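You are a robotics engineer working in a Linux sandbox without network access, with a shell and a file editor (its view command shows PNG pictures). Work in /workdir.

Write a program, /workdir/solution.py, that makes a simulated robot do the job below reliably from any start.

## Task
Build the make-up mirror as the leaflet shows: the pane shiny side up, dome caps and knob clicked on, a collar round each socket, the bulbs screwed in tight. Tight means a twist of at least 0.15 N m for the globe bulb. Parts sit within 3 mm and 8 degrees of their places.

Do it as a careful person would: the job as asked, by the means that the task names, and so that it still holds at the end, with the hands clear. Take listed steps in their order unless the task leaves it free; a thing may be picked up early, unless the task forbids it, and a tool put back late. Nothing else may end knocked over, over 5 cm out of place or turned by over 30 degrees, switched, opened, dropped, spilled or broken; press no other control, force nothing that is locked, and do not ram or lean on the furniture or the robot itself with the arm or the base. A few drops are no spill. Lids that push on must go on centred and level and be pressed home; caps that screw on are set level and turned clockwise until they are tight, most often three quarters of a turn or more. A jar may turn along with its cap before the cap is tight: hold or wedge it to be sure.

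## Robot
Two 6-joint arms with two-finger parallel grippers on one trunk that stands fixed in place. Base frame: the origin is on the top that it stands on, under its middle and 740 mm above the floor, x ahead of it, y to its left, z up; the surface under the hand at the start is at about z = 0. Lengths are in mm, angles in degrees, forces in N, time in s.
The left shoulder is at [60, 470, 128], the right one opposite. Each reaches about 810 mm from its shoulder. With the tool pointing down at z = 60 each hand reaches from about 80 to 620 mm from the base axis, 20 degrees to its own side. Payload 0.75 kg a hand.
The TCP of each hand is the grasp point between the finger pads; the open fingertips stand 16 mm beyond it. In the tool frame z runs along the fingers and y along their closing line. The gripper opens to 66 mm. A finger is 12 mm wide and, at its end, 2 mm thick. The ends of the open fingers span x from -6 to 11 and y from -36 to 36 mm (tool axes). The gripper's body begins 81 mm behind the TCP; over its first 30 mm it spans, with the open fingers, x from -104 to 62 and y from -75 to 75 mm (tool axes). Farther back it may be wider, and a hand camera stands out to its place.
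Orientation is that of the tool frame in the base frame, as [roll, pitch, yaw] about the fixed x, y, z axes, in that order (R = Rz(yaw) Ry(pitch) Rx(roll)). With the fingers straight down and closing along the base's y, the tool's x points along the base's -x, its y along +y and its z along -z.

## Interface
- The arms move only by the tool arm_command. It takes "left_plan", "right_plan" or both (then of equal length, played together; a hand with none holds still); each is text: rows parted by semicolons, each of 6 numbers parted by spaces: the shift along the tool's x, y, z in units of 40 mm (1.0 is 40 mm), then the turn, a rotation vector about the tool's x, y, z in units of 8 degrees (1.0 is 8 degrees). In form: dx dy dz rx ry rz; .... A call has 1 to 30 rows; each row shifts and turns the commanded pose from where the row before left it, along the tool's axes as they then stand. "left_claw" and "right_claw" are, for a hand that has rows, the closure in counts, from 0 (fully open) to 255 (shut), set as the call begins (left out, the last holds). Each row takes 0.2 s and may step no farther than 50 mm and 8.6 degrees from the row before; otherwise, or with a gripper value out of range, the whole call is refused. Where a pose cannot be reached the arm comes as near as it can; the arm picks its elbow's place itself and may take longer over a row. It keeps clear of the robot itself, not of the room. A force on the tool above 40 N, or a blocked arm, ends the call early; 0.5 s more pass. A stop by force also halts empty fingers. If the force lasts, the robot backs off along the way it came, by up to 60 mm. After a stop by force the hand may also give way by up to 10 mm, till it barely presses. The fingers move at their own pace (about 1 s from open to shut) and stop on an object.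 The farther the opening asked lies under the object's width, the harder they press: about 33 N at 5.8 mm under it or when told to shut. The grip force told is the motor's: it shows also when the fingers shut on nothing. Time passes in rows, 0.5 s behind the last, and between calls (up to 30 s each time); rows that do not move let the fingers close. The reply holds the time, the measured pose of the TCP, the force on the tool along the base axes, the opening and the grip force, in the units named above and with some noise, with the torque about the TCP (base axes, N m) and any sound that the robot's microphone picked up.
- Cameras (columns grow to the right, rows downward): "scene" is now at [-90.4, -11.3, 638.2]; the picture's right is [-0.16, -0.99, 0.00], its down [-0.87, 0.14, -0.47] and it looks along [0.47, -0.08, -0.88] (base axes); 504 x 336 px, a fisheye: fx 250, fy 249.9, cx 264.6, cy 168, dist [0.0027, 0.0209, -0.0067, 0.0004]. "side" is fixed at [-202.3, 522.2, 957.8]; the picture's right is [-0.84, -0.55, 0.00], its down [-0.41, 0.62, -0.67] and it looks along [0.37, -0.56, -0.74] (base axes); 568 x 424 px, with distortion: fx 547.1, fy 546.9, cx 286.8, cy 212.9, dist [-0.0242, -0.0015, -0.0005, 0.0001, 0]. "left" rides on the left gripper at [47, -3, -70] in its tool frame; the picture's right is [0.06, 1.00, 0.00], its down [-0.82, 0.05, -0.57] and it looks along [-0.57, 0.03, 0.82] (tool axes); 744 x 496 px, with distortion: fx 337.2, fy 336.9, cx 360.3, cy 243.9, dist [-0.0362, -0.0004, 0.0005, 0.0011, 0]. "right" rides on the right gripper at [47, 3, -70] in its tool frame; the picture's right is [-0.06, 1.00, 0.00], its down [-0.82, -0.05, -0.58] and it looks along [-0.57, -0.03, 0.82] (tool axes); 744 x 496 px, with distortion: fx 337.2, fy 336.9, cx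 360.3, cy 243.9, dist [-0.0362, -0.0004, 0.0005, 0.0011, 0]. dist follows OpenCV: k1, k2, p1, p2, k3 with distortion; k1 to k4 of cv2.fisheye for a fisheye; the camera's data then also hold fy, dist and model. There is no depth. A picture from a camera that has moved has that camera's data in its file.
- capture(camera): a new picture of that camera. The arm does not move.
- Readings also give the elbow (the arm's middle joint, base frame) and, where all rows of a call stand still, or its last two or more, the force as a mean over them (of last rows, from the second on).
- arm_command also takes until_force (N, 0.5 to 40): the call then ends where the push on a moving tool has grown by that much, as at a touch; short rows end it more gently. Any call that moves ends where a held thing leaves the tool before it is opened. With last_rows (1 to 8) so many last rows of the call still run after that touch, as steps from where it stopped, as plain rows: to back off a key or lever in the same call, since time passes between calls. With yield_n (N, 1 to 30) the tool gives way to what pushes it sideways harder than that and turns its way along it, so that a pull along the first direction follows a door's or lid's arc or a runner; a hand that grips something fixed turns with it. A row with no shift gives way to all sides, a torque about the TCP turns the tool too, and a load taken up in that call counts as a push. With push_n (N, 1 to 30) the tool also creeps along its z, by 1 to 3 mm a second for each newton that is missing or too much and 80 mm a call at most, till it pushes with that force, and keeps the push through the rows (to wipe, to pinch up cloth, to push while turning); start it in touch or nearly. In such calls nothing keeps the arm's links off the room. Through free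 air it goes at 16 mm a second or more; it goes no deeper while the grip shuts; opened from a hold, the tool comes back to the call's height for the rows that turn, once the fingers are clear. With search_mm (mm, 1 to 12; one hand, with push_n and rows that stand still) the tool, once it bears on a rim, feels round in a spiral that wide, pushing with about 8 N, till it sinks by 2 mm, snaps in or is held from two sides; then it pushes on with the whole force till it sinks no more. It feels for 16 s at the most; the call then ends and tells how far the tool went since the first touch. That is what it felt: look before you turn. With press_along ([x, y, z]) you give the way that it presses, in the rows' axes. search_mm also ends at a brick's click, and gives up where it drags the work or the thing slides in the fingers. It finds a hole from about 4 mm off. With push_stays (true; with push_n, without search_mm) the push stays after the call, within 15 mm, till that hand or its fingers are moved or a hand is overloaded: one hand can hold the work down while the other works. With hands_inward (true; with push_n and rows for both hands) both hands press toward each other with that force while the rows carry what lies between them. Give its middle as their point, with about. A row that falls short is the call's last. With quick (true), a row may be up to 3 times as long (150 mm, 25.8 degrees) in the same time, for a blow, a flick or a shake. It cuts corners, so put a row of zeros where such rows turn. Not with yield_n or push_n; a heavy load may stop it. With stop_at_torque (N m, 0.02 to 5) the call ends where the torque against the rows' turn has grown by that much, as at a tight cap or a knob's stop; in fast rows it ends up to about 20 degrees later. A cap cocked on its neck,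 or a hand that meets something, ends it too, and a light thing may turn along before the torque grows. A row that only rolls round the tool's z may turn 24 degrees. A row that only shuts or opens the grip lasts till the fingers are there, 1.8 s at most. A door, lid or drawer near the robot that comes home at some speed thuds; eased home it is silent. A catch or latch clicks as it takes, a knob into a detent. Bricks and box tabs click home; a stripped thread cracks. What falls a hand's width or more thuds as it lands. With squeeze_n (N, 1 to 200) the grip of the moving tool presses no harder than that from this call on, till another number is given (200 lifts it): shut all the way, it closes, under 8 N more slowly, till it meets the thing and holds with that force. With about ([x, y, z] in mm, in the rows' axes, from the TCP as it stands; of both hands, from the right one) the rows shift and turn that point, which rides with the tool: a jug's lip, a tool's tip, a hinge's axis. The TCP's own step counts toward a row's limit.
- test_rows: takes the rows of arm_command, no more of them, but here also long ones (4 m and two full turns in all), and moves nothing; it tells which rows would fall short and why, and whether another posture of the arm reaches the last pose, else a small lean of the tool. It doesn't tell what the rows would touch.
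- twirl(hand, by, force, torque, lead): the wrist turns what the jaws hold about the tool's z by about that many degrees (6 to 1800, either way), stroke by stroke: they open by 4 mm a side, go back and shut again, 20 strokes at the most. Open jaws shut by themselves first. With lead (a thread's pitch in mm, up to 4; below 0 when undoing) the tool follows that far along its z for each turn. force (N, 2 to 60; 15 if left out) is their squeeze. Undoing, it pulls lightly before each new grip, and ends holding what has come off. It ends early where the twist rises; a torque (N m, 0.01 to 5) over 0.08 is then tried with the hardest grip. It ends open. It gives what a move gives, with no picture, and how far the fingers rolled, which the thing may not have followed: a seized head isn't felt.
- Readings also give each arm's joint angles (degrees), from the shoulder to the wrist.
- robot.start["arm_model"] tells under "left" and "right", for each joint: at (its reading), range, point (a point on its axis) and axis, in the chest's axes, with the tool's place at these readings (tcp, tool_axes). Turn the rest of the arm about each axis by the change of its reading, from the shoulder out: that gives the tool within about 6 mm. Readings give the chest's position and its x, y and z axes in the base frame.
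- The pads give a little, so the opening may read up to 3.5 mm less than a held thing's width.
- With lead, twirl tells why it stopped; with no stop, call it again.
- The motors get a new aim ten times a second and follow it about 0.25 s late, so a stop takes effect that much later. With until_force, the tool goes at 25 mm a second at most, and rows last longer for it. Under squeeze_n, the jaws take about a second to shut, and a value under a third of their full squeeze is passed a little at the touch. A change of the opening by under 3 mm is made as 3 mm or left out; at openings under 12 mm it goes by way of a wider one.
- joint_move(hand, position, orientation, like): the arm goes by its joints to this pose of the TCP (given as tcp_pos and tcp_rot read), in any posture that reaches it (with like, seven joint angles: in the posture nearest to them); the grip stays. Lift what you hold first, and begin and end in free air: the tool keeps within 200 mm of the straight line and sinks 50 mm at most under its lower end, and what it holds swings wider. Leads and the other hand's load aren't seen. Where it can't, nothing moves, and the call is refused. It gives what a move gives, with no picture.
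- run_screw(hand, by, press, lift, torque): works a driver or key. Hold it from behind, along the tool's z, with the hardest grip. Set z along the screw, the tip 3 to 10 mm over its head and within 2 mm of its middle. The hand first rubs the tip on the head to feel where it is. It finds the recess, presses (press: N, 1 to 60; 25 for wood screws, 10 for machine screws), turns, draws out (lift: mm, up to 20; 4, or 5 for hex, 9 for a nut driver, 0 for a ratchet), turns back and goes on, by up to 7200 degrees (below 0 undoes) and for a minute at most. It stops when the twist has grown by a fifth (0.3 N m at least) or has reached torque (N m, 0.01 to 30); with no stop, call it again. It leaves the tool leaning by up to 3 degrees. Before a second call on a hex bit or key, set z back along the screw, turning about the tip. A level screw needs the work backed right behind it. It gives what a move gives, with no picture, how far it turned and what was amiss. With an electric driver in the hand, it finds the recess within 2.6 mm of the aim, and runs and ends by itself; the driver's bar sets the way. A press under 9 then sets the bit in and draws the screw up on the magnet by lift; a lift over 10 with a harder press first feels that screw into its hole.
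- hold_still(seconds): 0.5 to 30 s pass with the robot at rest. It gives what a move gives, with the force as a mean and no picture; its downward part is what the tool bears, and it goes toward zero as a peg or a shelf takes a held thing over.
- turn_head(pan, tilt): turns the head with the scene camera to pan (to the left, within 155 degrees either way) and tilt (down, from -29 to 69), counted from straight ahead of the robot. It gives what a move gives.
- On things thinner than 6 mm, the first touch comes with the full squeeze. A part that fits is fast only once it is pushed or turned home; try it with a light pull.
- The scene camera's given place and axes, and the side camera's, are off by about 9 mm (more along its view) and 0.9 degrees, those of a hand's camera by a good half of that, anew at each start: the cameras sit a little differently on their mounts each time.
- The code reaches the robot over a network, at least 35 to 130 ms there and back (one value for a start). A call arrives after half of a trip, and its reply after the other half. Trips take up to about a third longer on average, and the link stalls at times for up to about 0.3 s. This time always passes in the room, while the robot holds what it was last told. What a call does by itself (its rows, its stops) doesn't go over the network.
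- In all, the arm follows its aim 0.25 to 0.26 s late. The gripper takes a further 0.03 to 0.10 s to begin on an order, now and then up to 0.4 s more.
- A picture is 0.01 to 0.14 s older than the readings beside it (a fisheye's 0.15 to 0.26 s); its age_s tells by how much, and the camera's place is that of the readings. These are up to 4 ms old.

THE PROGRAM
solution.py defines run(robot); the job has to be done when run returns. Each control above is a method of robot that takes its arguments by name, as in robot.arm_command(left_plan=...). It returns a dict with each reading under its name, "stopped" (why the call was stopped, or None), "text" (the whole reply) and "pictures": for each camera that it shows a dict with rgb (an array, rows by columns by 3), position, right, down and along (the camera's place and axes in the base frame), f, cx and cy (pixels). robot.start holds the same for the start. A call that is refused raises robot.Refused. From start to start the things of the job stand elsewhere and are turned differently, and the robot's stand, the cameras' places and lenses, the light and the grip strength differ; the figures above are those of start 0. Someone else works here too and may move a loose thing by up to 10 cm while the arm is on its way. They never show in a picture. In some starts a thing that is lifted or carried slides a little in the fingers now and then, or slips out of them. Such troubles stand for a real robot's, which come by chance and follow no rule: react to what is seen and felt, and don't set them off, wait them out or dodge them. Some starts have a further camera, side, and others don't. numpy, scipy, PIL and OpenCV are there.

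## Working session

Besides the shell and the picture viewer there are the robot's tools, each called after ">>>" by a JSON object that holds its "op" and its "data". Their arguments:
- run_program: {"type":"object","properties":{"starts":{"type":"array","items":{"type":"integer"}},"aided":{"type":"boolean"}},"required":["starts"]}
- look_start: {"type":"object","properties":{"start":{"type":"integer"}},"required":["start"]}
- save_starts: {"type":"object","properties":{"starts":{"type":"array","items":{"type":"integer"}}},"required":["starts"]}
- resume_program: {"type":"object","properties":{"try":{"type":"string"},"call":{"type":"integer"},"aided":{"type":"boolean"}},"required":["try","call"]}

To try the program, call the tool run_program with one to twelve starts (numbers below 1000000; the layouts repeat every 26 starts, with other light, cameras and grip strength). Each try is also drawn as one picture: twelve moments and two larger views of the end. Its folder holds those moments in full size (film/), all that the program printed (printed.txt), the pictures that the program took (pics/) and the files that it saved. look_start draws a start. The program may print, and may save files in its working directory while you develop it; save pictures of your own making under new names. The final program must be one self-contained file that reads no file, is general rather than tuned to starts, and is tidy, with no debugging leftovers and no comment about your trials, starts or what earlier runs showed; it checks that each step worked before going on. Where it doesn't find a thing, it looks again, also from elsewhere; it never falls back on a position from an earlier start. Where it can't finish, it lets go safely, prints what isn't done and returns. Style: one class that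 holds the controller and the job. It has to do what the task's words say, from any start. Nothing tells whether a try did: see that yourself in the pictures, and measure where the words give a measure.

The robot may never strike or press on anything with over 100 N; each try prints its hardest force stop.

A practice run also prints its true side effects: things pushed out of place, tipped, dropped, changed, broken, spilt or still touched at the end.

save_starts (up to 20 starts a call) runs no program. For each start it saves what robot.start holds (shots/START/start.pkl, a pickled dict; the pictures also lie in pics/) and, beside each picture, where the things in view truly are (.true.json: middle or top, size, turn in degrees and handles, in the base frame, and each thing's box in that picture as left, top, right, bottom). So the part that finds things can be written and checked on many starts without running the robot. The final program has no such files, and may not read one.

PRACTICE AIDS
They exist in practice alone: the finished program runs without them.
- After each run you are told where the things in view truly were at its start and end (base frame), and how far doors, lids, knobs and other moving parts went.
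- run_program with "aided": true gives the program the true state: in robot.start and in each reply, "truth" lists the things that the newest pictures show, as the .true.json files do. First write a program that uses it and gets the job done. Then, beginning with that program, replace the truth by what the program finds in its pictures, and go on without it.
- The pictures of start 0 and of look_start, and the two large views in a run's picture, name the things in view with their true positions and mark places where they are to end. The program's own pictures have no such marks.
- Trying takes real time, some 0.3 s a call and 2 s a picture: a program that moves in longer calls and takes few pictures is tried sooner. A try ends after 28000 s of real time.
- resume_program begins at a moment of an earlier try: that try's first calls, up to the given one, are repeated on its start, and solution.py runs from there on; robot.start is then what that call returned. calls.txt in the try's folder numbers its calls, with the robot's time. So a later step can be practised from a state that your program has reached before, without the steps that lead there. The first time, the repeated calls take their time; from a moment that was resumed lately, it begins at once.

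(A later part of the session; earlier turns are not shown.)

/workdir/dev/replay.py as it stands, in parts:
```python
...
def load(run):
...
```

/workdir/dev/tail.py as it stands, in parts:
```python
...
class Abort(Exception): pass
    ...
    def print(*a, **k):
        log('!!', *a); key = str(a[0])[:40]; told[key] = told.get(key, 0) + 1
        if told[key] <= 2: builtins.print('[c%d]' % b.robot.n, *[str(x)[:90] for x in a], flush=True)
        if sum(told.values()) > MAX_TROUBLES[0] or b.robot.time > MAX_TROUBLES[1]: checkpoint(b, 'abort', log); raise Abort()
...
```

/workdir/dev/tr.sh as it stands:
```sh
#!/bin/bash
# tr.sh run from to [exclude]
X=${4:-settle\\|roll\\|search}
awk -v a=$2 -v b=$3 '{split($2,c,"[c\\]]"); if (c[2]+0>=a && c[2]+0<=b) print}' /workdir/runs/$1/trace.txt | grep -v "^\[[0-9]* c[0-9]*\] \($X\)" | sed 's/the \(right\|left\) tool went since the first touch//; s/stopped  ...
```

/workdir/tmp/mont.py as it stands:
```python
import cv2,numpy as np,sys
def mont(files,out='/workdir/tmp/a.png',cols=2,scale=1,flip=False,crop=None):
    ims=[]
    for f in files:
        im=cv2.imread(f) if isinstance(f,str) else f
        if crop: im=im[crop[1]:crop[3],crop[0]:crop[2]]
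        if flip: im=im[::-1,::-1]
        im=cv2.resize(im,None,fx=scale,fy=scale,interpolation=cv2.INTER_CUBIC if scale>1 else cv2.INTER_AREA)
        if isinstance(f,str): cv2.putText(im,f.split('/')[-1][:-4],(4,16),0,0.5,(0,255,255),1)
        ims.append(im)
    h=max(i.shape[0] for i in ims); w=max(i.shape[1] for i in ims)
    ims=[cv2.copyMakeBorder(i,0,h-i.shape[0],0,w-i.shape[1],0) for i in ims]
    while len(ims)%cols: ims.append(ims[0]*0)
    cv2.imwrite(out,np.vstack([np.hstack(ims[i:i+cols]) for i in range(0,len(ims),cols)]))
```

```bash
cd /workdir/runs; for f in 01[89]_*/trace.txt 02*/trace.txt; do awk -v f=${f%/*} '/\] plan /{p=$0} /pane_plan/{p=$0} /\] pick /{k=$2} /left the tool|slipped/{split(p,a," "); print f, $2, "after pick", k, a[4],a[5],a[6],a[7],a[8],a[9],a[10], "|", $8,$9,$10,$11,$12,$13}' $f; done | cut -c1-170; echo; cat 01[89]_*/trace.txt 02*/trace.txt | grep '!!' | sed 's/^\[[^]]*\] !! //; s/[0-9]\+/N/g; s/left\|right/X/g' | cut -c1-70 | sort | uniq -c | sort -rn
```

```text
019_start44 c106] after pick c105] dome cap left at [232. 228. -0.] | stopped: stopped in row 6 (left
020_start56 c182] after pick c161] dome cap left at [161. 602. -0.] | stopped: stopped in row 5 (left
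022_start67 c290] after pick c266] collar right at [ 148. -313. -1.] | stopped: stopped in row 6 (right
023_start78 c122] after pick  dome cap left at [275. 123. -0.] | stopped: stopped in row 6 (left
023_start79 c124] after pick c105] dome cap left at [231. 338. 0.] | stopped: stopped in row 6 (left
023_start79 c249] after pick c227] collar right at [ 265. -266. -1.] | stopped: stopped in row 6 (right
023_start84 c120] after pick c119] dome cap left at [517. 167. -0.] | stopped: stopped in row 5 (left

     40 The mirror is built.
     25 the collar does not enter its seat
     16 the bulb does not enter its seat
     14 no way is found to take a knob and fit it
     14 no way is found to take a dome cap and fit it
     14 no way is found to take a collar and fit it
     14 no place is found to lay the dome cap down
     13 no place is found to lay the collar down
     13 a dome cap is not to be found
     12 the bulb is no longer where it was
     12 no place is found to lay the bulb down
      9 the X arm stays N mm off its goal
      8 the dome cap is no longer where it was
      8 the collar is no longer where it was
      8 the bulb is not seen to stand in its socket
      7 the X arm was stopped: stopped in row N (X hand): the held thing X the
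      4 the X arm was stopped: stopped in row N (X hand): the force on the too
      3 the pane is not down on its standoffs
      3 the frame is not where it was
      3 the dome cap is not home in its seat
      3 the X arm cannot reach its goal
      2 the place for the bulb is taken
      2 the pane is not seen well in the fingers
      2 the dome cap does not enter its seat
      2 the collar is not home in its seat
      2 the X arm fell short of its goal
      1 the pane's holes have missed the pins
      1 the knob is no longer where it was
      1 the fingers closed to N mm, not on the collar
      1 the bulb cannot be laid down here
      1 the X arm could not be calibrated
      1 a bulb is not to be found
```

```bash
cd /workdir/dev; W=200 ./tr.sh 023_start83 70 112 'roll\|search'; echo; W=170 ./tr.sh 023_start83 715 780 'roll\|search\|track'
```

```text
[c70] settle [-0.46 0.13 0.62]
[c71] measure_frame [342.18 38.21 -0.18] -87.31
[c71] measure_pane grip change [-2.22 0.63 -1.37 -0.01 -0.03 -0.45] far holes [-0.2 0.48 72.17 -0.2 0.47 71.65] F None
[c75] settle [ 0.1 0.24 -0.61]
[c76] measure_frame [341.87 38.81 0.1 ] -87.33
[c76] measure_pane grip change [ -3.1 3.49 -10.48 -0.03 -0.12 -0.77] far holes [ 2.8 3.7 55.61 2.85 2.52 56.36] F None
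[c84] settle [-0.03 0.05 -0.22]
[c85] !! the pane is not seen well in the fingers
[c89] !! the pane is not seen well in the fingers
[c92] measure_frame [342.14 38.43 0.06] -87.38
[c92] measure_pane grip change [-2.06 0.72 -1.01 -0.05 -0.13 -0.28] far holes [-1.8 -4.74 86.89 -1.87 -3.43 87.57] F None
[c95] settle [-0.14 -0.19 -0.38]
[c96] measure_frame [341.94 38.38 0.04] -87.40
[c96] measure_pane grip change [-1.73 1.08 -1.46 -0.09 -0.17 -0.11] far holes [ 0.66 -0.6 71.33 0.63 -0.04 70.93] F None
[c98] settle [-0.26 0.21 0.02]
[c99] measure_frame [341.99 38.57 -0.06] -87.39
[c99] measure_pane grip change [-1.96 0.91 -0.5 -0.1 -0.18 -0.08] far holes [-0.45 -0.08 65.87 -0.45 0.02 66.17] F None
[c102] measure_frame [341.83 38.31 -0.15] -87.38
[c102] measure_pane grip change [-1.73 0.89 -0.65 -0.12 -0.17 -0.01] far holes [-0.11 -0.07 53.58 -0.11 0.01 53.42] F None
[c112] measure_frame [341.7 38.87 -0.2 ] -87.38
[c112] inspect_pane DONE
[c112] checkpoint step2
[c112] plan dome cap left at [497. 247. -0.] lean 0 tilt 0 cost 0.8 

[c717] settle [ 0.09 -0.77 -0.26]
[c718] settle [ 0.23 -0.01 0.89]
[c720] pick True w 43.4
[c722] measure_grip [4.59 0.15 7.21] [-0.79 -0. -0.61]
[c722] measure_frame [340.89 38.64 0. ] -87.35
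[c729] !! the right arm stays 5 mm off its goal
[c732] measure_grip [4.66 0.17 7.17] [-0.79 0. -0.62]
[c732] measure_frame [340.89 38.64 0. ] -87.35
[c734] settle [ 0.13 -0.12 -0.45]
[c736] press 3 [ 1.53 1.72 105.9 ] F [10.57 14.3 7.1 ] w 43.4 
[c745] settle [-0.01 0.22 1.73]
[c747] press 3 [ 0.55 2.36 106.01] F [15.01 19.32 6.4 ] w 43.4 
[c760] settle [-0.19 0.02 -1.75]
[c762] press 3 [ 0.2 3.96 105.47] F [16.26 21.47 3.12] w 43.4 
[c770] !! the right arm stays 3 mm off its goal
[c772] !! the right arm fell short of its goal
[c775] measure_grip [ 3.79 -0.08 7.81] [-0.82 -0.01 -0.58]
[c775] measure_frame [340.89 38.64 0. ] -87.35
```

```bash
cd /workdir/dev; W=170 ./tr.sh 023_start83 700 716 'roll\|search\|track';  W=170 ./tr.sh 023_start83 775 800 'roll\|search\|track'; cat b4.py; python b4.py 023_start83 722 776 | cut -c1-170
```

```text
[c709] tighten True 8.1 [-0.07, 0.14, 0.33]
[c712] measure_frame [340.89 38.64 0.32] -87.35
[c712] measure_globe [ 0.32 -0.15 91.81] h 91.5
[c713] screw_in DONE
[c713] plan bulb right at [ 469. -423. 22.] lean 71 tilt 16 cost 8.6 
[c775] measure_grip [ 3.79 -0.08 7.81] [-0.82 -0.01 -0.58]
[c775] measure_frame [340.89 38.64 0. ] -87.35
[c787] settle [-0.51 -0.16 -2.59]
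[c789] press 3 [ -0.22 1.76 104.79] F [6.22 7.84 5.77] w 43.4 
[c790] press 4 [ 0.2 0.55 99.52] F [4.83 5.09 7.39] w 43.4 
[c792] insert DONE seat 0
[c792] screwing_stance left seat 0 cost 3.8 -160..160
[c795] measure_frame [341.71 37.8 1.02] -87.44
[c795] measure_globe [-0.69 0.62 99.95] h 98.9
[c796] settle [ 0.79 -0.88 -0.18]
[c797] measure_frame [341.85 38.28 0.6 ] -87.38
[c797] measure_globe [-0.77 0.26 99.96] h 99.3
[c798] settle [ 0.45 -0.33 0.65]
from replay import *
import re
L=load(sys.argv[1])
for n in range(int(sys.argv[2]),int(sys.argv[3])):
    name,k,r=L[n]
    if name!='arm_command': print(n,name); continue
    a='left' if 'left_plan' in k else 'right'
    rows=np.array([[float(x) for x in row.split()] for row in k[a+'_plan'].split(';')])
    t=[l for l in r['text'].split('\n') if not re.match(r'(left|right)[_ ](tcp|force|ft|grip|grasp|joint|elbow|mean)|chest|head|time',l)]
    print(n,len(rows),(rows.sum(0)[:3]*40).round(1),{x:y for x,y in k.items() if 'plan' not in x and x!='press_along'},r[a+'_tcp_pos'],r[a+'_force'],r[a+'_gripper_width'],' '.join(t)[:170])
722 capture
723 4 [17.2 -1.2 10.3] {} [422.8, 167.8, 125.2] [7.8, 10.4, 2.2] 43.4 
724 6 [-13.7  -1.3  -9. ] {} [424.5, 167.8, 131.4] [-7.9, -10.3, -4.6] 43.4 
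725 6 [1.9 0.1 1.7] {} [423.0, 168.5, 131.5] [-9.9, -13.3, -4.4] 43.4 
726 6 [ 2.  -1.   1.5] {} [423.8, 168.5, 133.0] [-8.4, -11.1, -1.7] 43.4 
727 6 [ 3.1 -0.4  1.9] {} [423.8, 168.9, 125.3] [4.9, 7.6, -0.5] 43.4 
728 5 [-1.2 -0.1 -1.4] {} [424.4, 169.1, 129.3] [11.5, 13.2, -0.1] 43.4 
729 5 [ 1.1 -0.1  0.2] {} [423.7, 169.3, 133.0] [5.0, 5.8, 2.0] 43.4 
730 4 [-12.5   1.8  -8.3] {} [423.2, 168.9, 150.9] [-17.6, -21.3, -3.0] 43.4 
731 4 [-10.1   1.1  -8.7] {} [423.1, 169.1, 143.7] [21.2, 30.2, -0.1] 43.4 
732 capture
733 4 [ 7.1 -1.5  4.7] {} [423.7, 168.7, 136.1] [21.3, 28.9, -0.8] 43.4 
734 6 [13.9 -1.9 10.1] {} [424.4, 168.5, 127.4] [13.9, 18.5, 0.6] 43.4 
735 5 [14.2 -0.8  9.4] {} [425.6, 168.7, 124.8] [5.7, 8.6, 3.8] 43.4 
736 8 [0. 0. 0.] {'push_n': 3} [426.2, 169.9, 124.4] [14.9, 19.9, 7.7] 43.4 
737 4 [-12.2   3.6  -9.1] {} [424.4, 166.5, 129.3] [-14.6, -19.6, -1.5] 43.4 
738 6 [-6.7  0.4 -3.6] {} [423.2, 168.1, 126.1] [-10.5, -13.2, -4.7] 43.4 
739 5 [-1.3 -0.5 -0.3] {} [425.2, 168.5, 125.3] [8.9, 10.7, -1.4] 43.4 
740 5 [-1.2  1.  -1.2] {} [424.4, 168.2, 127.6] [10.0, 11.4, -0.6] 43.4 
741 5 [-0.3  0.3  0.1] {} [423.2, 168.6, 125.3] [20.7, 26.6, 0.2] 43.4 
742 5 [-1.6 -0.5 -1. ] {} [424.8, 168.8, 136.1] [-3.2, -5.5, -1.2] 43.4 
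743 6 [5.  0.2 2.9] {} [422.6, 169.1, 128.9] [-13.2, -16.9, -2.6] 43.4 
744 5 [ 0.6 -1.2  0.3] {} [424.3, 168.6, 131.0] [-14.3, -18.1, -2.1] 43.4 
745 5 [ 1.8 -0.1  1.3] {} [424.1, 168.9, 129.6] [-15.0, -18.5, -3.6] 43.4 
746 6 [ 6.8 -0.6  4.1] {} [424.6, 170.0, 125.0] [11.4, 15.6, 4.7] 43.4 
747 8 [0. 0. 0.] {'push_n': 3} [425.4, 170.4, 124.5] [15.9, 20.8, 6.8] 43.4 
748 4 [-2.  -0.4 -4.1] {} [422.3, 167.1, 125.0] [-17.4, -22.1, -0.4] 43.4 
749 6 [-10.    0.3  -6.4] {} [423.6, 168.5, 125.5] [7.1, 10.3, -0.1] 43.4 
750 5 [-1.1 -0.4 -1.4] {} [424.5, 167.5, 124.9] [18.4, 25.7, 3.3] 43.4 
751 5 [-1.7  0.3 -1.1] {} [422.6, 168.2, 126.9] [12.9, 17.3, 0.6] 43.4 
752 5 [-0.5 -1.2 -0.6] {} [424.1, 166.9, 126.5] [-10.0, -12.9, -3.8] 43.4 
753 5 [-1.1  0.1 -0.1] {} [424.9, 167.8, 135.7] [-17.4, -22.1, -3.1] 43.4 
754 6 [4.8 0.2 2.8] {} [425.6, 167.9, 125.1] [-8.0, -8.5, -2.6] 43.4 
755 5 [-1.2  1.1 -1.5] {} [424.9, 167.1, 129.5] [-3.8, -5.9, -0.9] 43.4 
756 5 [0.8 0.5 0.9] {} [424.9, 168.1, 125.1] [1.4, 1.5, -1.9] 43.4 
757 5 [-1.3  0.6 -1.5] {} [425.0, 167.2, 125.1] [17.1, 22.2, 1.6] 43.4 
758 5 [-1.5  0.7 -1.2] {} [424.1, 168.2, 132.5] [1.0, 2.7, 1.1] 43.4 
759 6 [ 2.9 -0.4  1.6] {} [424.8, 166.3, 125.2] [-11.2, -14.8, -5.1] 43.4 
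760 5 [-2.   0.7 -0.3] {} [424.2, 167.8, 126.1] [-6.7, -8.4, -1.8] 43.4 
761 4 [-5.5  0.4 -4.3] {} [423.7, 169.3, 126.1] [17.2, 23.2, -0.2] 43.4 
762 8 [0. 0. 0.] {'push_n': 3} [425.3, 171.7, 123.9] [12.7, 16.0, 5.1] 43.4 
763 4 [ 7.  -1.2  1.7] {} [423.5, 169.8, 124.7] [-3.0, -2.0, 4.8] 43.4 
764 6 [-9.9  0.8 -7.2] {} [423.4, 169.5, 125.0] [-1.2, -1.8, 1.3] 43.4 
765 6 [-1.6 -0.7 -1.2] {} [424.0, 168.9, 124.8] [-13.1, -15.3, -1.8] 43.4 
766 6 [-1.9 -0.2 -1.1] {} [424.0, 169.1, 124.9] [5.5, 7.7, 1.2] 43.4 
767 5 [-1.8 -0.3 -1.2] {} [424.1, 169.0, 128.6] [-12.5, -16.2, -2.2] 43.4 
768 5 [ 0.3 -0.2  0.4] {} [425.1, 170.4, 124.8] [9.6, 13.2, 5.6] 43.4 
769 6 [-1.3  0.3 -1.9] {} [423.9, 168.7, 125.1] [-12.8, -16.6, -3.4] 43.4 
770 5 [-1.9 -0.3 -0.7] {} [425.3, 168.9, 125.4] [8.2, 10.3, 0.5] 43.4 
771 4 [-9.1  1.4 -6.2] {} [424.8, 167.9, 137.8] [-12.2, -16.5, -4.6] 43.4 
772 4 [-25.4   4.6 -18. ] {} [422.4, 170.1, 177.6] [-16.2, -19.8, -4.7] 43.4 
773 6 [-44.8   4.8 -33.9] {} [420.2, 166.9, 213.2] [5.9, 9.1, -3.2] 43.4 
774 5 [78.2 -6.7 52.2] {} [424.4, 168.5, 143.8] [4.4, 3.7, 4.7] 43.4 
775 capture
```

```bash
cd /workdir/dev; cat pics.py; python pics.py 023_start83:71 023_start83:76 023_start83:85 023_start83:96
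```

```text
"""pics.py run:call[:x0,y0,x1,y1] ... -> tmp/a.png (nearest capture at or before call)"""
from h import *
ims=[];C={}
for a in sys.argv[1:]:
    p=a.split(':'); L=C.setdefault(p[0],load(p[0]) if p[0] not in C else None); n=int(p[1])
    while L[n][0]!='capture': n-=1
    im=cv2.imread(L[n][2]['file'])
    if len(p)>2:
        x0,y0,x1,y1=map(int,p[2].split(',')); im=im[y0:y1,x0:x1]; z=min(744/im.shape[1],496/im.shape[0]); im=cv2.resize(im,None,fx=z,fy=z,interpolation=cv2.INTER_CUBIC)
    im=cv2.copyMakeBorder(im[:496,:744],0,max(496-im.shape[0],0),0,max(744-im.shape[1],0),0); cv2.putText(im,'%s c%d'%(p[0],n),(5,20),0,.6,(0,255,255),2); ims.append(im)
if len(ims)%2 and len(ims)>1: ims.append(ims[0]*0)
cv2.imwrite('/workdir/tmp/a.png',np.vstack([np.hstack(ims[i:i+2]) for i in range(0,len(ims),2)]))
```

```bash
cd /workdir/dev; cat replay.py | head -40; cat > d3.py <<'E'
from replay import *
import re,glob,collections
st=collections.defaultdict(list)
for f in sorted(glob.glob('/workdir/runs/02[23]_*/trace.txt')):
    run=f.split('/')[-2]; L=load(run); kind=None; c0=None
    for l in open(f):
        m=re.match(r'\[(\d+) c(\d+)\] (\S+) (.*)',l)
        if not m: continue
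        c=int(m[2])
        if m[3]=='plan': kind=m[4].split()[0]; arm='left' if ' left ' in l else 'right'; c0=None; tr=0; relay='relay' in l
        if m[3]=='measure_grip' and c0 is None: c0=c
        if m[3]=='!!' and kind: tr+=1
        if m[3]=='insert' and c0:
            r=next(L[i][2] for i in range(c0+2,len(L)) if L[i][0]=='arm_command')
            el=abs(r[arm+'_joint angles'][3]); st[kind].append((el,c-c0,tr,run,c0)); c0=None
for k,v in st.items():
    print(k)
    for lo,hi in ((0,32),(32,38),(38,45),(45,55),(55,70),(70,180)):
        w=[x for x in v if lo<=x[0]<hi]
        if w: print('  ',lo,hi,len(w),'median calls',np.median([x[1] for x in w]),'mean %.1f'%np.mean([x[1] for x in w]),'troubles',sum(x[2] for x in w),[(x[3][4:],x[4],round(x[0]),x[1]) for x in w if x[1]>26])
E
OMP_NUM_THREADS=1 python d3.py
```

```text
import sys,pickle,glob,cv2,numpy as np; sys.path[:0]=['/workdir/tmp','/workdir']
from mont import mont
np.set_printoptions(precision=2,suppress=True,linewidth=200)
def load(run):
    f=open(f'/workdir/runs/{run}/log.pkl','rb'); L=[]
    while True:
        try: L.append(pickle.load(f))
        except EOFError: break
    pics=sorted(glob.glob(f'/workdir/runs/{run}/pics/*.png'),key=lambda p:int(p.split('/')[-1].split('_')[0]))
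    n=sum(e[0]=='capture' for e in L); pics=pics[len(pics)-n:]; i=0
    for name,k,r in L:
        if name=='capture': r['file']=pics[i]; i+=1
        if name=='start':
            for p in r.get('pictures',{}).values(): p['rgb']=cv2.imdecode(p['rgb'],1)
    return L
class End(BaseException): pass
class Replay:
    class Refused(Exception): pass
    def __init__(s,run,stop=None): s.L=load(run); s.start=s.L[0][2]; s.n=0; s.time=0; s.pics=0; s.stop=stop
    def __getattr__(s,name):
        def g(**k):
            s.n+=1
            if s.n>=len(s.L) or s.n==s.stop: raise End('end')
            n,kk,r=s.L[s.n]
            if name=='arm_command' and n=='capture': s.n-=1; return s.cmd
            while name=='capture' and n=='arm_command' and s.n+1<len(s.L): s.n+=1; s.cmd=r; n,kk,r=s.L[s.n]
            if n=='arm_command': s.cmd=r
            if n!=name: raise End(f'diverged at {s.n}: {name} vs {n}')
            if 'refused' in r: raise s.Refused(r['refused'])
            s.time=r.get('time',s.time); s.last=r
            if n=='capture':
                s.pics+=1; s.file=r['file']; c=kk['camera']; return dict(r,pictures={c:dict(r['pictures'][c],rgb=cv2.imread(r['file'])[...,::-1].copy())})
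            return r
        return g
def draw(m,view,items,zoom=1,hidden=True):
    im=np.clip(view.image[...,::-1]-6,0,255).astype(np.uint8).copy()
    if hidden: cv2.drawContours(im,cv2.findContours(view.hidden,cv2.RETR_LIST,cv2.CHAIN_APPROX_NONE)[0],-1,(255,0,255),1)
    im=cv2.resize(im,None,fx=zoom,fy=zoom,interpolation=cv2.INTER_CUBIC)
    for traces,M,col in items:
        for t in traces(view,M):
dome
   32 38 1 median calls 25.0 mean 25.0 troubles 0 []
   45 55 8 median calls 13.0 mean 12.4 troubles 0 []
   55 70 22 median calls 13.0 mean 14.4 troubles 1 [('start74', 163, 58, 44), ('start80', 152, 56, 28)]
   70 180 64 median calls 12.0 mean 13.1 troubles 0 [('start62', 104, 97, 27)]
knob
   45 55 2 median calls 23.5 mean 23.5 troubles 0 []
   55 70 4 median calls 18.5 mean 30.0 troubles 0 [('start77', 185, 69, 72)]
   70 180 17 median calls 15.0 mean 15.2 troubles 0 [('start72', 186, 135, 32)]
collar
   32 38 3 median calls 14.0 mean 39.7 troubles 1 [('start75', 540, 35, 93)]
   38 45 4 median calls 16.0 mean 17.0 troubles 0 []
   45 55 23 median calls 15.0 mean 17.0 troubles 0 [('start63', 360, 51, 32), ('start64', 249, 52, 44)]
   55 70 32 median calls 14.5 mean 15.2 troubles 0 [('start75', 338, 62, 40), ('start76', 256, 63, 29), ('start77', 367, 58, 28)]
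   70 180 76 median calls 13.0 mean 20.2 troubles 3 [('start62', 330, 141, 32), ('start64', 302, 108, 74), ('start65', 247, 74, 32), ('start68', 350, 117, 28), ('start75', 269, 90, 61), ('start75', 392, 72, 138), ('start75', 656, 84, 47), ('start76', 367, 124, 28), ('start77', 267, 85, 72), ('start79', 348, 94, 58), ('start81', 353, 99, 35), ('start83', 225, 94, 49)]
bulb
   32 38 2 median calls 50.5 mean 50.5 troubles 3 [('start65', 738, 36, 31), ('start83', 722, 35, 70)]
   38 45 2 median calls 16.5 mean 16.5 troubles 1 []
   45 55 18 median calls 12.0 mean 14.5 troubles 0 [('start75', 766, 55, 32), ('start79', 652, 47, 29)]
   55 70 31 median calls 10.0 mean 11.6 troubles 1 [('start71', 563, 56, 38)]
   70 180 83 median calls 11.0 mean 12.1 troubles 2 [('start62', 585, 74, 32), ('start78', 670, 99, 54)]
```

View /workdir/tmp/a.png

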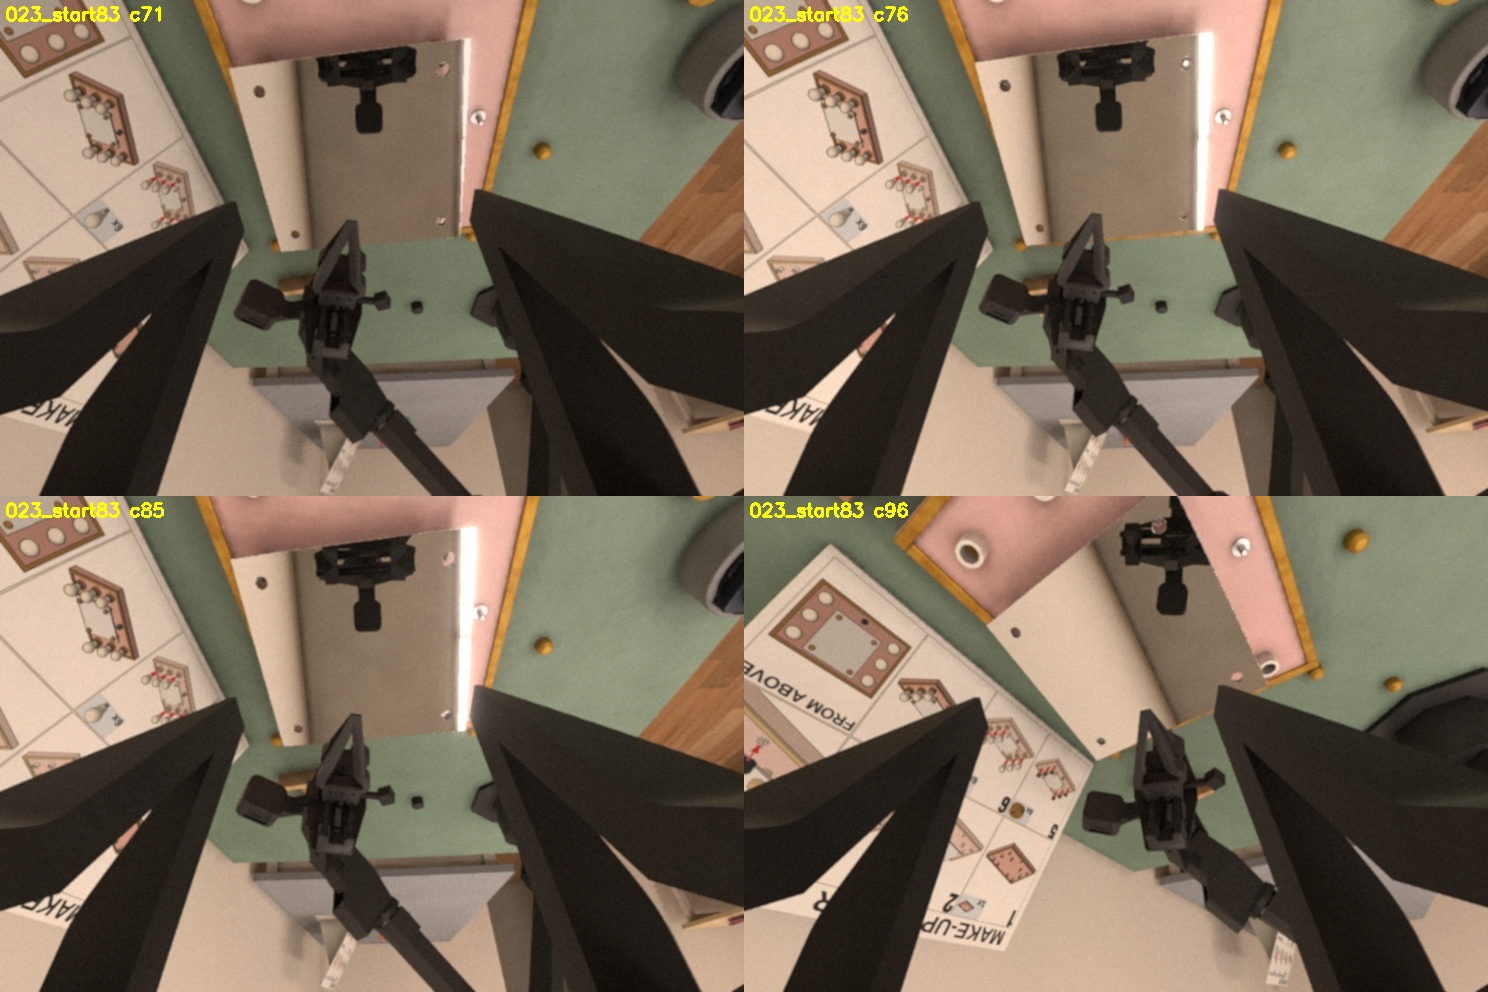

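```bash
cd /workdir; cat src/b_vision.py
```

```text
# ---- Pictures ----

def ramp(value, start, end):
    return np.clip((value - start) / (end - start), 0, 1)


def colours(picture):
    """The smoothed picture, its brightness, and how red and how yellow it is."""
    image = cv2.GaussianBlur(picture["rgb"].astype(np.float32), (0, 0), 0.7) + 6
    r, g, b = cv2.split(image)
    return image, (r + g + b) / 3, np.log(r / g), np.log(g / b)


def colour_cast(picture):
    """How far a camera's colours are off, judged by the green table."""
    _, light, red, yellow = colours(picture)
    lit = light > 80
    table = lit & (red < np.percentile(red[lit], 8) + 0.04)
    return float(np.median(red[table])) + 0.145, float(np.median(yellow[table])) - 0.16


def camera_pose(picture):
    u, _, v = np.linalg.svd(np.array([picture["right"], picture["down"], picture["along"]]).T)
    return pose(u @ v, picture["position"])


def make_view(picture, cast, camera):
    """A picture with its lens, its pose and a soft mask for each colour of the job."""
    image, light, red, yellow = colours(picture)
    red, yellow = red - cast[0], yellow - cast[1]
    lit = ramp(light, 50, 70)
    green, pink = ramp(red, -0.04, -0.12), ramp(red, 0.09, 0.15) * ramp(yellow, 0.24, 0.16) * lit
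    known = (green * lit * (yellow < 0.26) + pink)[::4, ::4] > 0.8
    light = light / (np.median((light / (1 + 0.55 * pink))[::4, ::4][known]) if known.sum() > 200 else 140)
    plain = (1 - green - pink) * ramp(red, 0.24, 0.14) * ramp(yellow, 0.6, 0.4)
    masks = dict(green=green, pink=pink, plain=plain, gold=ramp(yellow, 0.4, 0.8) * ramp(red, -0.1, 0.05),
                 wood=ramp(yellow, 0.2, 0.3) * ramp(yellow, 0.8, 0.6) * ramp(red, 0.08, 0.18),
                 white=plain * ramp(light, 0.65, 1.05), bright=np.minimum(light, 2),
                 dark=np.maximum(ramp(light, 0.55, 0.3), ramp(light, 0.85, 0.55) * plain))
    return Record(image=image, masks=masks, pose=camera, hidden=np.zeros(light.shape, np.uint8),
                  focal=np.array([picture["f"], picture["fy"]]), centre=np.array([picture["cx"], picture["cy"]]),
                  lens=np.array(picture["dist"], float), fisheye=picture["model"] == "fisheye")


def pixels(view, points):
    """Where points in the camera's axes are seen."""
    k = view.lens
    if view.fisheye:
        radius = norm(points[..., :2], axis=-1) + 1e-9
        angle = np.arctan2(radius, points[..., 2])
        bent = angle * np.polyval([k[3], k[2], k[1], k[0], 1], angle ** 2)
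        return points[..., :2] * (bent / radius)[..., None] * view.focal + view.centre
    xy = points[..., :2] / np.maximum(points[..., 2:], 1)
    x, y = xy[..., 0], xy[..., 1]
    r2 = np.minimum(x * x + y * y, 4)
    gain = 1 + r2 * (k[0] + r2 * (k[1] + r2 * k[4])) + np.clip(2 * k[2] * y + 2 * k[3] * x, -0.1, 0.1)
    return (xy * gain[..., None] + r2[..., None] * (k[3], k[2])) * view.focal + view.centre


def project(view, points, M=np.eye(4)):
    return pixels(view, carry(inv(view.pose) @ M, points))


def sight(view, pixel):
    """The direction in which a hand camera sees a pixel."""
    K = np.array([[view.focal[0], 0, view.centre[0]], [0, view.focal[1], view.centre[1]], [0, 0, 1]])
    xy = cv2.undistortPoints(np.array([[pixel]], float), K, view.lens).ravel()
    return view.pose[:3, :3] @ unit(np.r_[xy, 1])


def sample(image, at, outside=None):
    at = np.clip(at, -9999, 9999).astype(np.float32)
    border = dict(borderMode=cv2.BORDER_REPLICATE) if outside is None else dict(borderValue=outside)
    return cv2.remap(image, at[..., 0], at[..., 1], cv2.INTER_LINEAR, **border)


def paint(view, mask, points, margin=0):
    """Fill the outline of a convex body into a mask."""
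    seen = carry(inv(view.pose), points)
    seen = seen[seen[:, 2] > 5]
    if len(seen) > 2:
        hull = cv2.convexHull(np.clip(pixels(view, seen), -9999, 9999).round().astype(np.int32))
        cv2.fillConvexPoly(mask, hull, 1)
        if margin:
            cv2.polylines(mask, [hull], True, 1, 2 * margin)


def in_view(view, at):
    return sample(view.hidden, at[None], 1)[0] == 0


def search_from_above(view, image, height, half, yaws, rim=16):
    """The pose of the level rectangle that stands out best in a signed image, and its score (2 at best)."""
    grid = np.stack(np.meshgrid(np.arange(-100, 800, 4.), np.arange(-800, 800, 4.), [height], indexing="ij"), -1)[:, :, 0]
    seen = carry(inv(view.pose), grid)
    above = sample(image * (view.hidden == 0), pixels(view, seen), 0) * (seen[..., 2] > 20)
    reach = np.arange(-(int(norm(half) + rim) // 4 + 2), int(norm(half) + rim) // 4 + 3) * 4.
    offsets = np.stack(np.meshgrid(reach, reach, indexing="ij"), -1)
    best = (-np.inf, None)
    for yaw in yaws:
        beyond = (abs(offsets @ spin(2, yaw)[:2, :2]) - half).max(-1)
        inside, band, around = beyond < 0, (beyond < 0) & (beyond > -rim), (beyond > 0) & (beyond < rim)
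        template = (inside / inside.sum() + band / band.sum()) / 2 - around / around.sum()
        score = cv2.filter2D(above, -1, template.astype(np.float32), borderType=cv2.BORDER_CONSTANT)
        spot = np.unravel_index(score.argmax(), score.shape)
        if score[spot] > best[0]:
            best = (score[spot], pose(spin(2, yaw), grid[spot] * (1, 1, 0)))
    return best[1], best[0]


def search_frame(view, start, spread):
    """The pose near `start` at which the frame's pink board and gold border cover the picture best.

    spread: how far it may be off along and about the camera's axes.
    """
    rim = np.array([(s, t)[::order] for s in (-1, 1) for t in np.linspace(-1, 1, 9) for order in (1, -1)])
    inside, border, outside = (np.c_[rim * (BOARD_HALF + beyond), np.full(len(rim), BORDER_TOP)] for beyond in (-9, 5, 24))
    dice, mean, spread = np.random.default_rng(0), np.zeros(6), np.array(spread, float)
    for blur in 9, 6, 4, 3, 2, 2:
        pink, gold = (cv2.GaussianBlur((2 * view.masks[colour] - 1) * (view.hidden == 0), (0, 0), blur) for colour in ("pink", "gold"))
        steps = mean + spread * dice.standard_normal((600, 6))
        poses = view.pose @ np.array([twist(step) for step in steps]) @ inv(view.pose) @ start
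        score = sum(sample(image, project(view, points, poses), 0).sum(1) for image, points in ((pink, inside), (gold, border), (-pink, outside)))
        best = steps[np.argsort(-score)[:30]]
        mean, spread = best.mean(0), 1.2 * best.std(0)
    return poses[score.argmax()]


# ---- Outlines. A trace is (points of a body, points a little along the edge, points off the body, colour). ----

def line_trace(start, end, outward, colour, count=30):
    start, end = np.asarray(start, float), np.asarray(end, float)
    points = start + (np.arange(count)[:, None] + 0.5) / count * (end - start)
    return points, points + 0.1 * unit(end - start), points + 0.1 * np.asarray(outward), colour


def ring_trace(radius, centre, outward, colour, count=24):
    points = ring(radius, centre, count)
    spoke = 0.1 * unit(points - centre)
    return points, points + np.cross((0, 0, 1), spoke), points + outward * spoke, colour


def some(trace, chosen):
    return trace[0][chosen], trace[1][chosen], trace[2][chosen], trace[3]


def hull_traces(view, M, pieces, shades):
    """The silhouette of a body that is made of convex pieces."""
    seen = [project(view, piece, M) for piece in pieces]
    hulls = [cv2.convexHull(at.astype(np.float32), returnPoints=False)[:, 0] for at in seen]
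    traces = []
    for i, (piece, colour) in enumerate(zip(pieces, shades)):
        loop = np.r_[hulls[i], hulls[i][0]]
        length = np.r_[0, np.cumsum(norm(np.diff(seen[i][loop], axis=0), axis=1))] + 1e-9
        stops = np.linspace(0, length[-1], int(np.clip(length[-1] / 2.5, 16, 64)), endpoint=False)
        points, ahead, behind = (np.stack([np.interp((stops + d) % length[-1], length, c) for c in piece[loop].T], 1)
                                 for d in (0, 0.7, -0.7))
        at, free = project(view, points, M), np.ones(len(points), bool)
        for j in set(range(len(pieces))) - {i}:
            corners = seen[j][hulls[j]]
            normal = unit(np.roll(corners, -1, 0) - corners) @ [[0, -1], [1, 0]]
            free &= (at @ normal.T - (corners * normal).sum(1)).max(1) > 0.3
        away = points + 0.1 * unit(points - piece.mean(0))
        traces.append(some((points, points + ahead - behind, away, colour), free))
    return traces


def part_pieces(view, M, kind):
    pieces = [np.vstack([ring(radius, (0, 0, z)) for radius, z in piece]) for piece in kind.outline]
    if kind is BULB:
        eye = carry(inv(M), view.pose[:3, 3])
        share = min(kind.radius / norm(eye), 0.9)
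        facing = spin(2, bearing(eye)) @ spin(1, np.degrees(np.arccos(unit(eye)[2])))
        pieces.insert(0, kind.radius * ring(np.sqrt(1 - share ** 2), (0, 0, share), 48) @ facing.T)
    return pieces


def part_traces(view, M, kind):
    pieces = part_pieces(view, M, kind)
    traces = hull_traces(view, M, pieces, ["white"] * 3 + [None] if kind is BULB else [kind.colour])
    if kind is COLLAR and len(traces[0][0]) > 40:
        eye = carry(inv(M), view.pose[:3, 3])
        near, far = (kind.height, 0) if eye[2] > 0 else (0, kind.height)
        mouth, end = (ring_trace(COLLAR_BORE, np.array([0, 0, z]), -1, "gold", 32) for z in (near, far))
        through = norm((end[0] + (eye - end[0]) * (near - far) / (eye[2] - far))[:, :2], axis=1) < COLLAR_BORE - 1
        traces += [mouth, some(end, through)]
    return traces


def body_traces(view, M, kind=BULB):
    """The silhouette of a bulb's globe or of another part's body."""
    return hull_traces(view, M, part_pieces(view, M, kind)[:1], [kind.colour])


def rack_traces(view, M):
    box = np.array([(x, y, z) for x in (-1, 1) for y in (-1, 1) for z in (0, RACK_TOP)]) * np.r_[RACK_HALF, 1]
    return hull_traces(view, M, [box], ["wood"]) + [ring_trace(7.5, np.r_[hole, RACK_TOP], -1, None, 8) for hole in RACK_HOLES]


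def leaflet_face(across, heights):
    return np.array([(z * LEAFLET_LEAN, y * LEAFLET_HALF_WIDTH, z) for y in across for z in heights])


def leaflet_traces(view, M):
    """The foot of the leaflet and the lower part of its sides."""
    sides = [line_trace(*leaflet_face([side], [10, 130]), (0, side, 0), "plain", 15) for side in (-1, 1)]
    return sides + [line_trace(*leaflet_face([-1, 1], [0]), (-1, 0, 0), "plain", 40)]


def frame_traces(view, M, bare=True):
    """The frame's gold border and sockets, and the standoffs while no pane hides them."""
    eye, traces = carry(inv(M), view.pose[:3, 3]), []
    for axis, side, (outward, extra) in itertools.product((0, 1), (-1, 1), ((-1, 0), (1, BORDER_WIDTH))):
        across, along = side * np.eye(3)[axis], np.eye(3)[1 - axis] * BOARD_HALF[1 - axis]
        middle = across * (BOARD_HALF[axis] + extra) + (0, 0, BORDER_TOP)
        if (eye - middle) @ across * outward < 0:
            traces.append(line_trace(middle - along, middle + along, across * outward, "gold", 40))
    for socket in SOCKETS:
        top = np.r_[socket, SOCKET_TOP]
        rim = ring_trace(11, top, 1, "white")
        far = ((rim[0] - top) * (eye - rim[0])).sum(1) < 0
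        traces += [ring_trace(7.3, top, -1, "bright"), some(rim, far)]
    for stud in STUDS if bare else []:
        standoff = np.vstack([ring(8, np.r_[stud, z]) for z in (BOARD_TOP, STANDOFF_TOP)])
        traces += hull_traces(view, M, [standoff], ["gold"])
    return traces


def pane_traces(view, M):
    """The outline of the pane and of its holes."""
    eye = carry(inv(M), view.pose[:3, 3])
    traces = [ring_trace(4.5, np.r_[hole, PANE_THICKNESS], -1, None, 12) for hole in HOLES]
    for axis, side in itertools.product((0, 1), (-1, 1)):
        across, along = side * np.eye(3)[axis], np.eye(3)[1 - axis] * PANE_HALF[1 - axis]
        middle = across * PANE_HALF[axis] + (0, 0, PANE_THICKNESS * (eye @ across < PANE_HALF[axis]))
        traces.append(line_trace(middle - along, middle + along, across, "plain"))
    return traces


def find_edges(view, at, normal, colour, reach):
    """Along each normal, the nearest clear edge, by preference one where the colour ends; also whether there is one."""
    steps = np.arange(-reach - 2, reach + 2.01, 0.5)
    line = at[:, None] + normal[:, None] * steps[:, None]
    seen = sample(view.image, line)
    change = norm(seen[:, 5:-3] - seen[:, 3:-5], axis=2)
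    steps, score = steps[4:-4], change * (sample(view.hidden, line[:, 4:-4], 1) == 0)
    if colour:
        mask = sample(view.masks[colour], line)
        score = score * np.clip(0.25 + mask[:, :-8] - mask[:, 8:], 0, 1)
    score = score * np.exp(-0.6 * (steps / reach) ** 2)
    row, best = np.arange(len(at)), np.clip(score.argmax(1), 2, len(steps) - 3)
    best = best + np.argmax([change[row, best + d] for d in (-1, 0, 1)], 0) - 1
    before, peak, after = (change[row, best + d] for d in (-1, 0, 1))
    offset = steps[best] + np.clip((before - after) / np.minimum(before - 2 * peak + after, -1e-6), -2, 2) / 4
    return at + normal * offset[:, None], (score.max(1) > 1.5) & (peak >= before) & (peak >= after)


def fit(view, traces_of, start, spread, reaches, pivot=None):
    """Move a body from `start` until its outline lies on the picture's edges.

    spread: how far it may be off along and about the axes of `pivot` (the base's, at the body, if not given).
    Gives the pose, how many outline points agree and are visible, and the share that agree of those and of all.
    """
    pivot = pose(at=start[:3, 3]) if pivot is None else pivot
    spread, back, x = np.asarray(spread, float), inv(pivot) @ start, np.zeros(6)
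    for reach in reaches:
        M, matches, total, visible = pivot @ twist(x * spread) @ back, [], 0, 0
        for points, ahead, away, colour in traces_of(view, M):
            if not len(points):
                continue
            at = project(view, points, M)
            free = in_view(view, at) & (carry(inv(view.pose) @ M, points)[:, 2] > 30)
            total, visible = total + len(at), visible + free.sum()
            if free.any():
                normal = unit(project(view, ahead, M) - at) @ [[0, -1], [1, 0]]
                normal *= np.sign((normal * (project(view, away, M) - at)).sum(1))[:, None]
                found, clear = find_edges(view, at[free], normal[free], colour, reach)
                matches.append((points[free][clear], found[clear], normal[free][clear]))
        if sum(len(match[0]) for match in matches) < 6:
            return Record(pose=start, count=0, visible=visible, share=0, whole=0)
        points, found, normal = (np.concatenate(column) for column in zip(*matches))

        def misfit(y):
            return ((project(view, points, pivot @ twist(y * spread) @ back) - found) * normal).sum(1)

        x = solve(misfit, x, 3, reach / 4)
        count = (abs(misfit(x)) < np.maximum(0.9, 110 / norm(carry(inv(view.pose) @ M, points), axis=1))).sum()
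    return Record(pose=pivot @ twist(x * spread) @ back, count=count, visible=visible, share=count / visible, whole=count / total)


def best_fit(results):
    return max(results, key=lambda seen: seen.count * seen.share, default=Record(count=0, share=0, whole=0))


def overlap(view, M, kind, image):
    """The sum of a signed image over a part's silhouette."""
    hulls = [cv2.convexHull(np.clip(project(view, piece, M), -999, 1999).round().astype(np.int32))
             for piece in part_pieces(view, M, kind)]
    corners = np.vstack(hulls)[:, 0]
    low = np.clip(corners.min(0), 0, np.array(image.shape[::-1]) - 1)
    patch = image[low[1]:max(corners[:, 1].max(), low[1]) + 1, low[0]:max(corners[:, 0].max(), low[0]) + 1]
    mask = np.zeros(patch.shape, np.uint8)
    for hull in hulls:
        cv2.fillConvexPoly(mask, (hull - low).astype(np.int32), 1)
    return float((patch * mask).sum())


def finger_corners(brightest):
    """The pixels of FINGER_CORNERS, from the brightest that each pixel was in several pictures."""
    large = cv2.resize(brightest, None, fx=3, fy=3, interpolation=cv2.INTER_LINEAR)
    gap = np.median(large[450:900, 960:1260])
    outlines = cv2.findContours((large < (gap + 46) / 2).astype(np.uint8), cv2.RETR_EXTERNAL, cv2.CHAIN_APPROX_NONE)[0]
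    fingers = sorted(sorted(outlines, key=cv2.contourArea)[-2:], key=lambda outline: outline[:, 0, 0].mean())
    corners = []
    for outline, inward in zip(fingers, (1, -1)):
        edge = (outline[:, 0] - 1) / 3
        first, second = edge[(edge @ (inward, -1)).argmax()], edge[(edge @ (inward, 0.08)).argmax()]
        a, b, tip = norm(edge - first, axis=1), norm(edge - second, axis=1), norm(first - second)
        lines = []
        for near in (a > 7) & (a < 40) & (b > tip), (a > 3) & (b > 3) & (a + b < tip + 2), (b > 4) & (b < 40) & (a > tip):
            if near.sum() < 5:
                return None
            dx, dy, x, y = cv2.fitLine(edge[near].astype(np.float32), cv2.DIST_HUBER, 0, 0.01, 0.01).ravel()
            lines.append((dy, -dx, dx * y - dy * x))
        corners += [point[:2] / point[2] for point in (np.cross(lines[0], lines[1]), np.cross(lines[1], lines[2]))]
    return np.array(corners) if len(corners) == 4 else None


def finger_pieces(width):
    """Convex pieces that cover both fingers, in the tool's axes."""
    cuts = [[(x, y + width / 2, z) for x in (low, high) for y in (inner, outer)]
            for z, low, high, inner, outer in FINGER_CUTS]
    return [np.array(a + b) * (1, side, 1) for a, b in zip(cuts, cuts[1:]) for side in (-1, 1)]
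```

```bash
cd /workdir/dev; W=150 ./tr.sh 023_start75 383 535 'roll\|search' | cut -c1-130; echo; W=130 ./tr.sh 023_start77 258 342 'roll\|search'
```

```text
[c388] settle [ 0.62 1.05 -0.94]
[c390] pick True w 34.3
[c392] track n 67 share 0.84 z 75.5 lean 0.7
[c392] measure_grip [ 5.41 0.17 18.51] [-0.4 0. -0.92]
[c392] measure_frame [328.05 60.47 0.25] -94.02
[c394] settle [ 0.24 0.2 -0.18]
[c396] press 3 [ 0.09 -0.76 49.23] F [ 4.26 -2.05 7.01] w 34.2 
[c405] settle [-0.71 0.41 -0.77]
[c407] press 3 [ 0.46 -0.23 49.33] F [ 7.28 -3.2 7.75] w 34.2 
[c412] settle [-0.13 -0.06 0.41]
[c414] press 3 [ 0.21 -1.22 49.42] F [ 1.91 -0.44 7.23] w 34.3 
[c419] settle [0.27 0.11 0.32]
[c421] press 3 [ 0.95 0.79 49.22] F [ 6.11 -2.2 7.44] w 34.2 
[c427] settle [-0.45 -0.1 0.01]
[c429] press 3 [-0.6 -0.5 49.43] F [0.08 0.64 7.26] w 34.2 
[c434] settle [-0.04 0.35 -0.18]
[c436] press 3 [ 2.08 -0.99 49.24] F [-0.06 1.19 7.22] w 34.2 
[c440] settle [-0.38 -0.21 -0.28]
[c442] press 3 [-0.59 1.21 49.14] F [ 6.51 -2.73 7.39] w 34.2 
[c446] settle [ 0.07 0.31 -0.39]
[c448] press 3 [-0.14 -1.2 49.15] F [ 7.78 -3.79 7.07] w 34.2 
[c450] settle [-0.27 0.26 0.32]
[c452] press 3 [ 1.26 0.58 49.13] F [ 4.94 -1.92 7.19] w 34.2 
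[c453] press 4 {'search_mm': 4} [ 2.29 1.49 48.81] F [ 1.19 -0.15 8.38] w 34.0 : [1.0, 1.1, -0.4]
[c453] !! the collar does not enter its seat
[c456] track n 66 share 0.81 z 72.3 lean 2.3
[c456] measure_grip [ 4.88 -0.02 18.41] [-0.36 0. -0.93]
[c456] measure_frame [327.72 60.04 0.58] -94.08
[c459] settle [ 0. 0.15 -0.28]
[c461] press 3 [ 0.13 -0.13 49.41] F [-1.75 2.33 7.04] w 34.0 
[c471] settle [ 0.15 0.87 -1.57]
[c473] press 3 [-0.53 -0.02 49.59] F [ 4.34 -1.76 7.83] w 34.0 
[c483] settle [-0.2 0.01 0.21]
[c485] press 3 [-0.53 0.04 49.3 ] F [ 1.44 -0.42 7.35] w 34.0 
[c490] settle [-0.43 0.22 0.52]
[c492] press 3 [ 2.22 -0.46 49.67] F [ 1.99 -1.26 7.35] w 34.0 
[c496] settle [-0.18 0.04 -0.17]
[c498] press 3 [ 0.05 -1.09 49.49] F [-1.35 1.75 7.13] w 34.0 
[c501] settle [-0.49 0.04 0.5 ]
[c503] press 3 [ 1.56 -0.92 49.69] F [ 0.67 -0.33 7.27] w 34.0 
[c509] settle [ 0.19 -0.21 0.92]
[c511] press 3 [ 0.35 0.73 49.5 ] F [ 1.94 -0.56 7.59] w 34.0 
[c514] settle [0.3 0.12 0.9 ]
[c516] press 3 [-0.09 -1.68 49.49] F [ 2.18 -0.72 7.2 ] w 34.0 
[c524] settle [0.1 0.44 0.62]
[c526] press 3 [ 2.33 -0.2 49.69] F [ 3.77 -1.3 7.49] w 34.0 
[c527] press 4 {'search_mm': 4} [-1.06 -0.78 31.76] F [-0.11 0.41 7.78] w 34.0 : [-2.9, -0.6, -17.9] 5 (left hand): it sank and be
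[c530] measure_frame [327.24 60.07 0.32] -94.26
[c530] inspect collar 1 done True
[c530] insert DONE seat 1
[c530] plan collar right at [ 175. -386. -1.] lean 0 tilt 32 cost 7.9 
[c534] settle [ 1.38 0.91 -0.36]

[c261] settle [ 0.72 -0.42 -1.09]
[c263] settle [-0.09 0.21 0.79]
[c265] pick True w 34.8
[c267] track n 74 share 0.82 z 70.1 lean 0.3
[c267] measure_grip [ 3.88 -0.06 18.85] [-0.01 0. -1. ]
[c267] measure_frame [394.96 52.39 0.49] -88.74
[c272] settle [ 0.39 -0.31 0.12]
[c274] press 3 [-0.46 -0.04 50.01] F [-0.51 -0.91 6.66] w 34.8 
[c278] settle [ 0.22 -0.08 0.01]
[c280] press 3 [ 0.24 -0.21 49.58] F [-1.38 -2.67 6.66] w 34.8 
[c282] settle [ 0.2 -0.05 0.51]
[c284] press 3 [ 0.46 -1.09 49.77] F [0.69 0.47 6.92] w 34.8 
[c292] settle [ 0.28 -0.06 0.72]
[c294] press 3 [ 1.35 1.94 49.77] F [-0.01 0.7 6.54] w 34.8 
[c301] settle [0.01 0.49 0.32]
[c303] press 3 [-0.65 0.35 49.98] F [1.25 2.06 6.88] w 34.8 
[c312] settle [-0.18 -0.46 0.12]
[c314] press 3 [ 1.92 -0.02 49.98] F [-0.32 -0.88 7.21] w 34.8 
[c318] settle [-0.23 0.1 0.12]
[c320] press 3 [ 0.46 2.04 49.88] F [1.35 2.42 6.92] w 34.8 
[c323] settle [ 0.24 0.2 -0.69]
[c325] press 3 [-0.24 -1.48 49.88] F [1.96 2.67 7.4 ] w 34.8 
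[c332] settle [-0.23 0.21 0.32]
[c334] press 3 [ 2.17 1.84 49.06] F [2.3 4.26 7.09] w 34.6 
[c335] press 4 {'search_mm': 4} [ 1.18 0.93 39.23] F [1.28 2.54 6.12] w 34.3 : [-0.8, -0.9, -9.8] 5 (right hand): it sank and bear
[c336] press 4 [ 1.3 1.37 37.92] F [-1.02 -1.58 6.9 ] w 34.3 
[c339] measure_frame [394.79 52.01 0.53] -88.69
[c339] inspect collar 5 done True
[c339] insert DONE seat 5
[c339] plan collar right at [ 314. -171. -1.] lean 0 tilt 0 cost 1.6 
[c341] !! the collar is no longer where it was
[c342] plan collar right at [ 228. -188. -0.] lean 0 tilt 0 cost 1.2 
```

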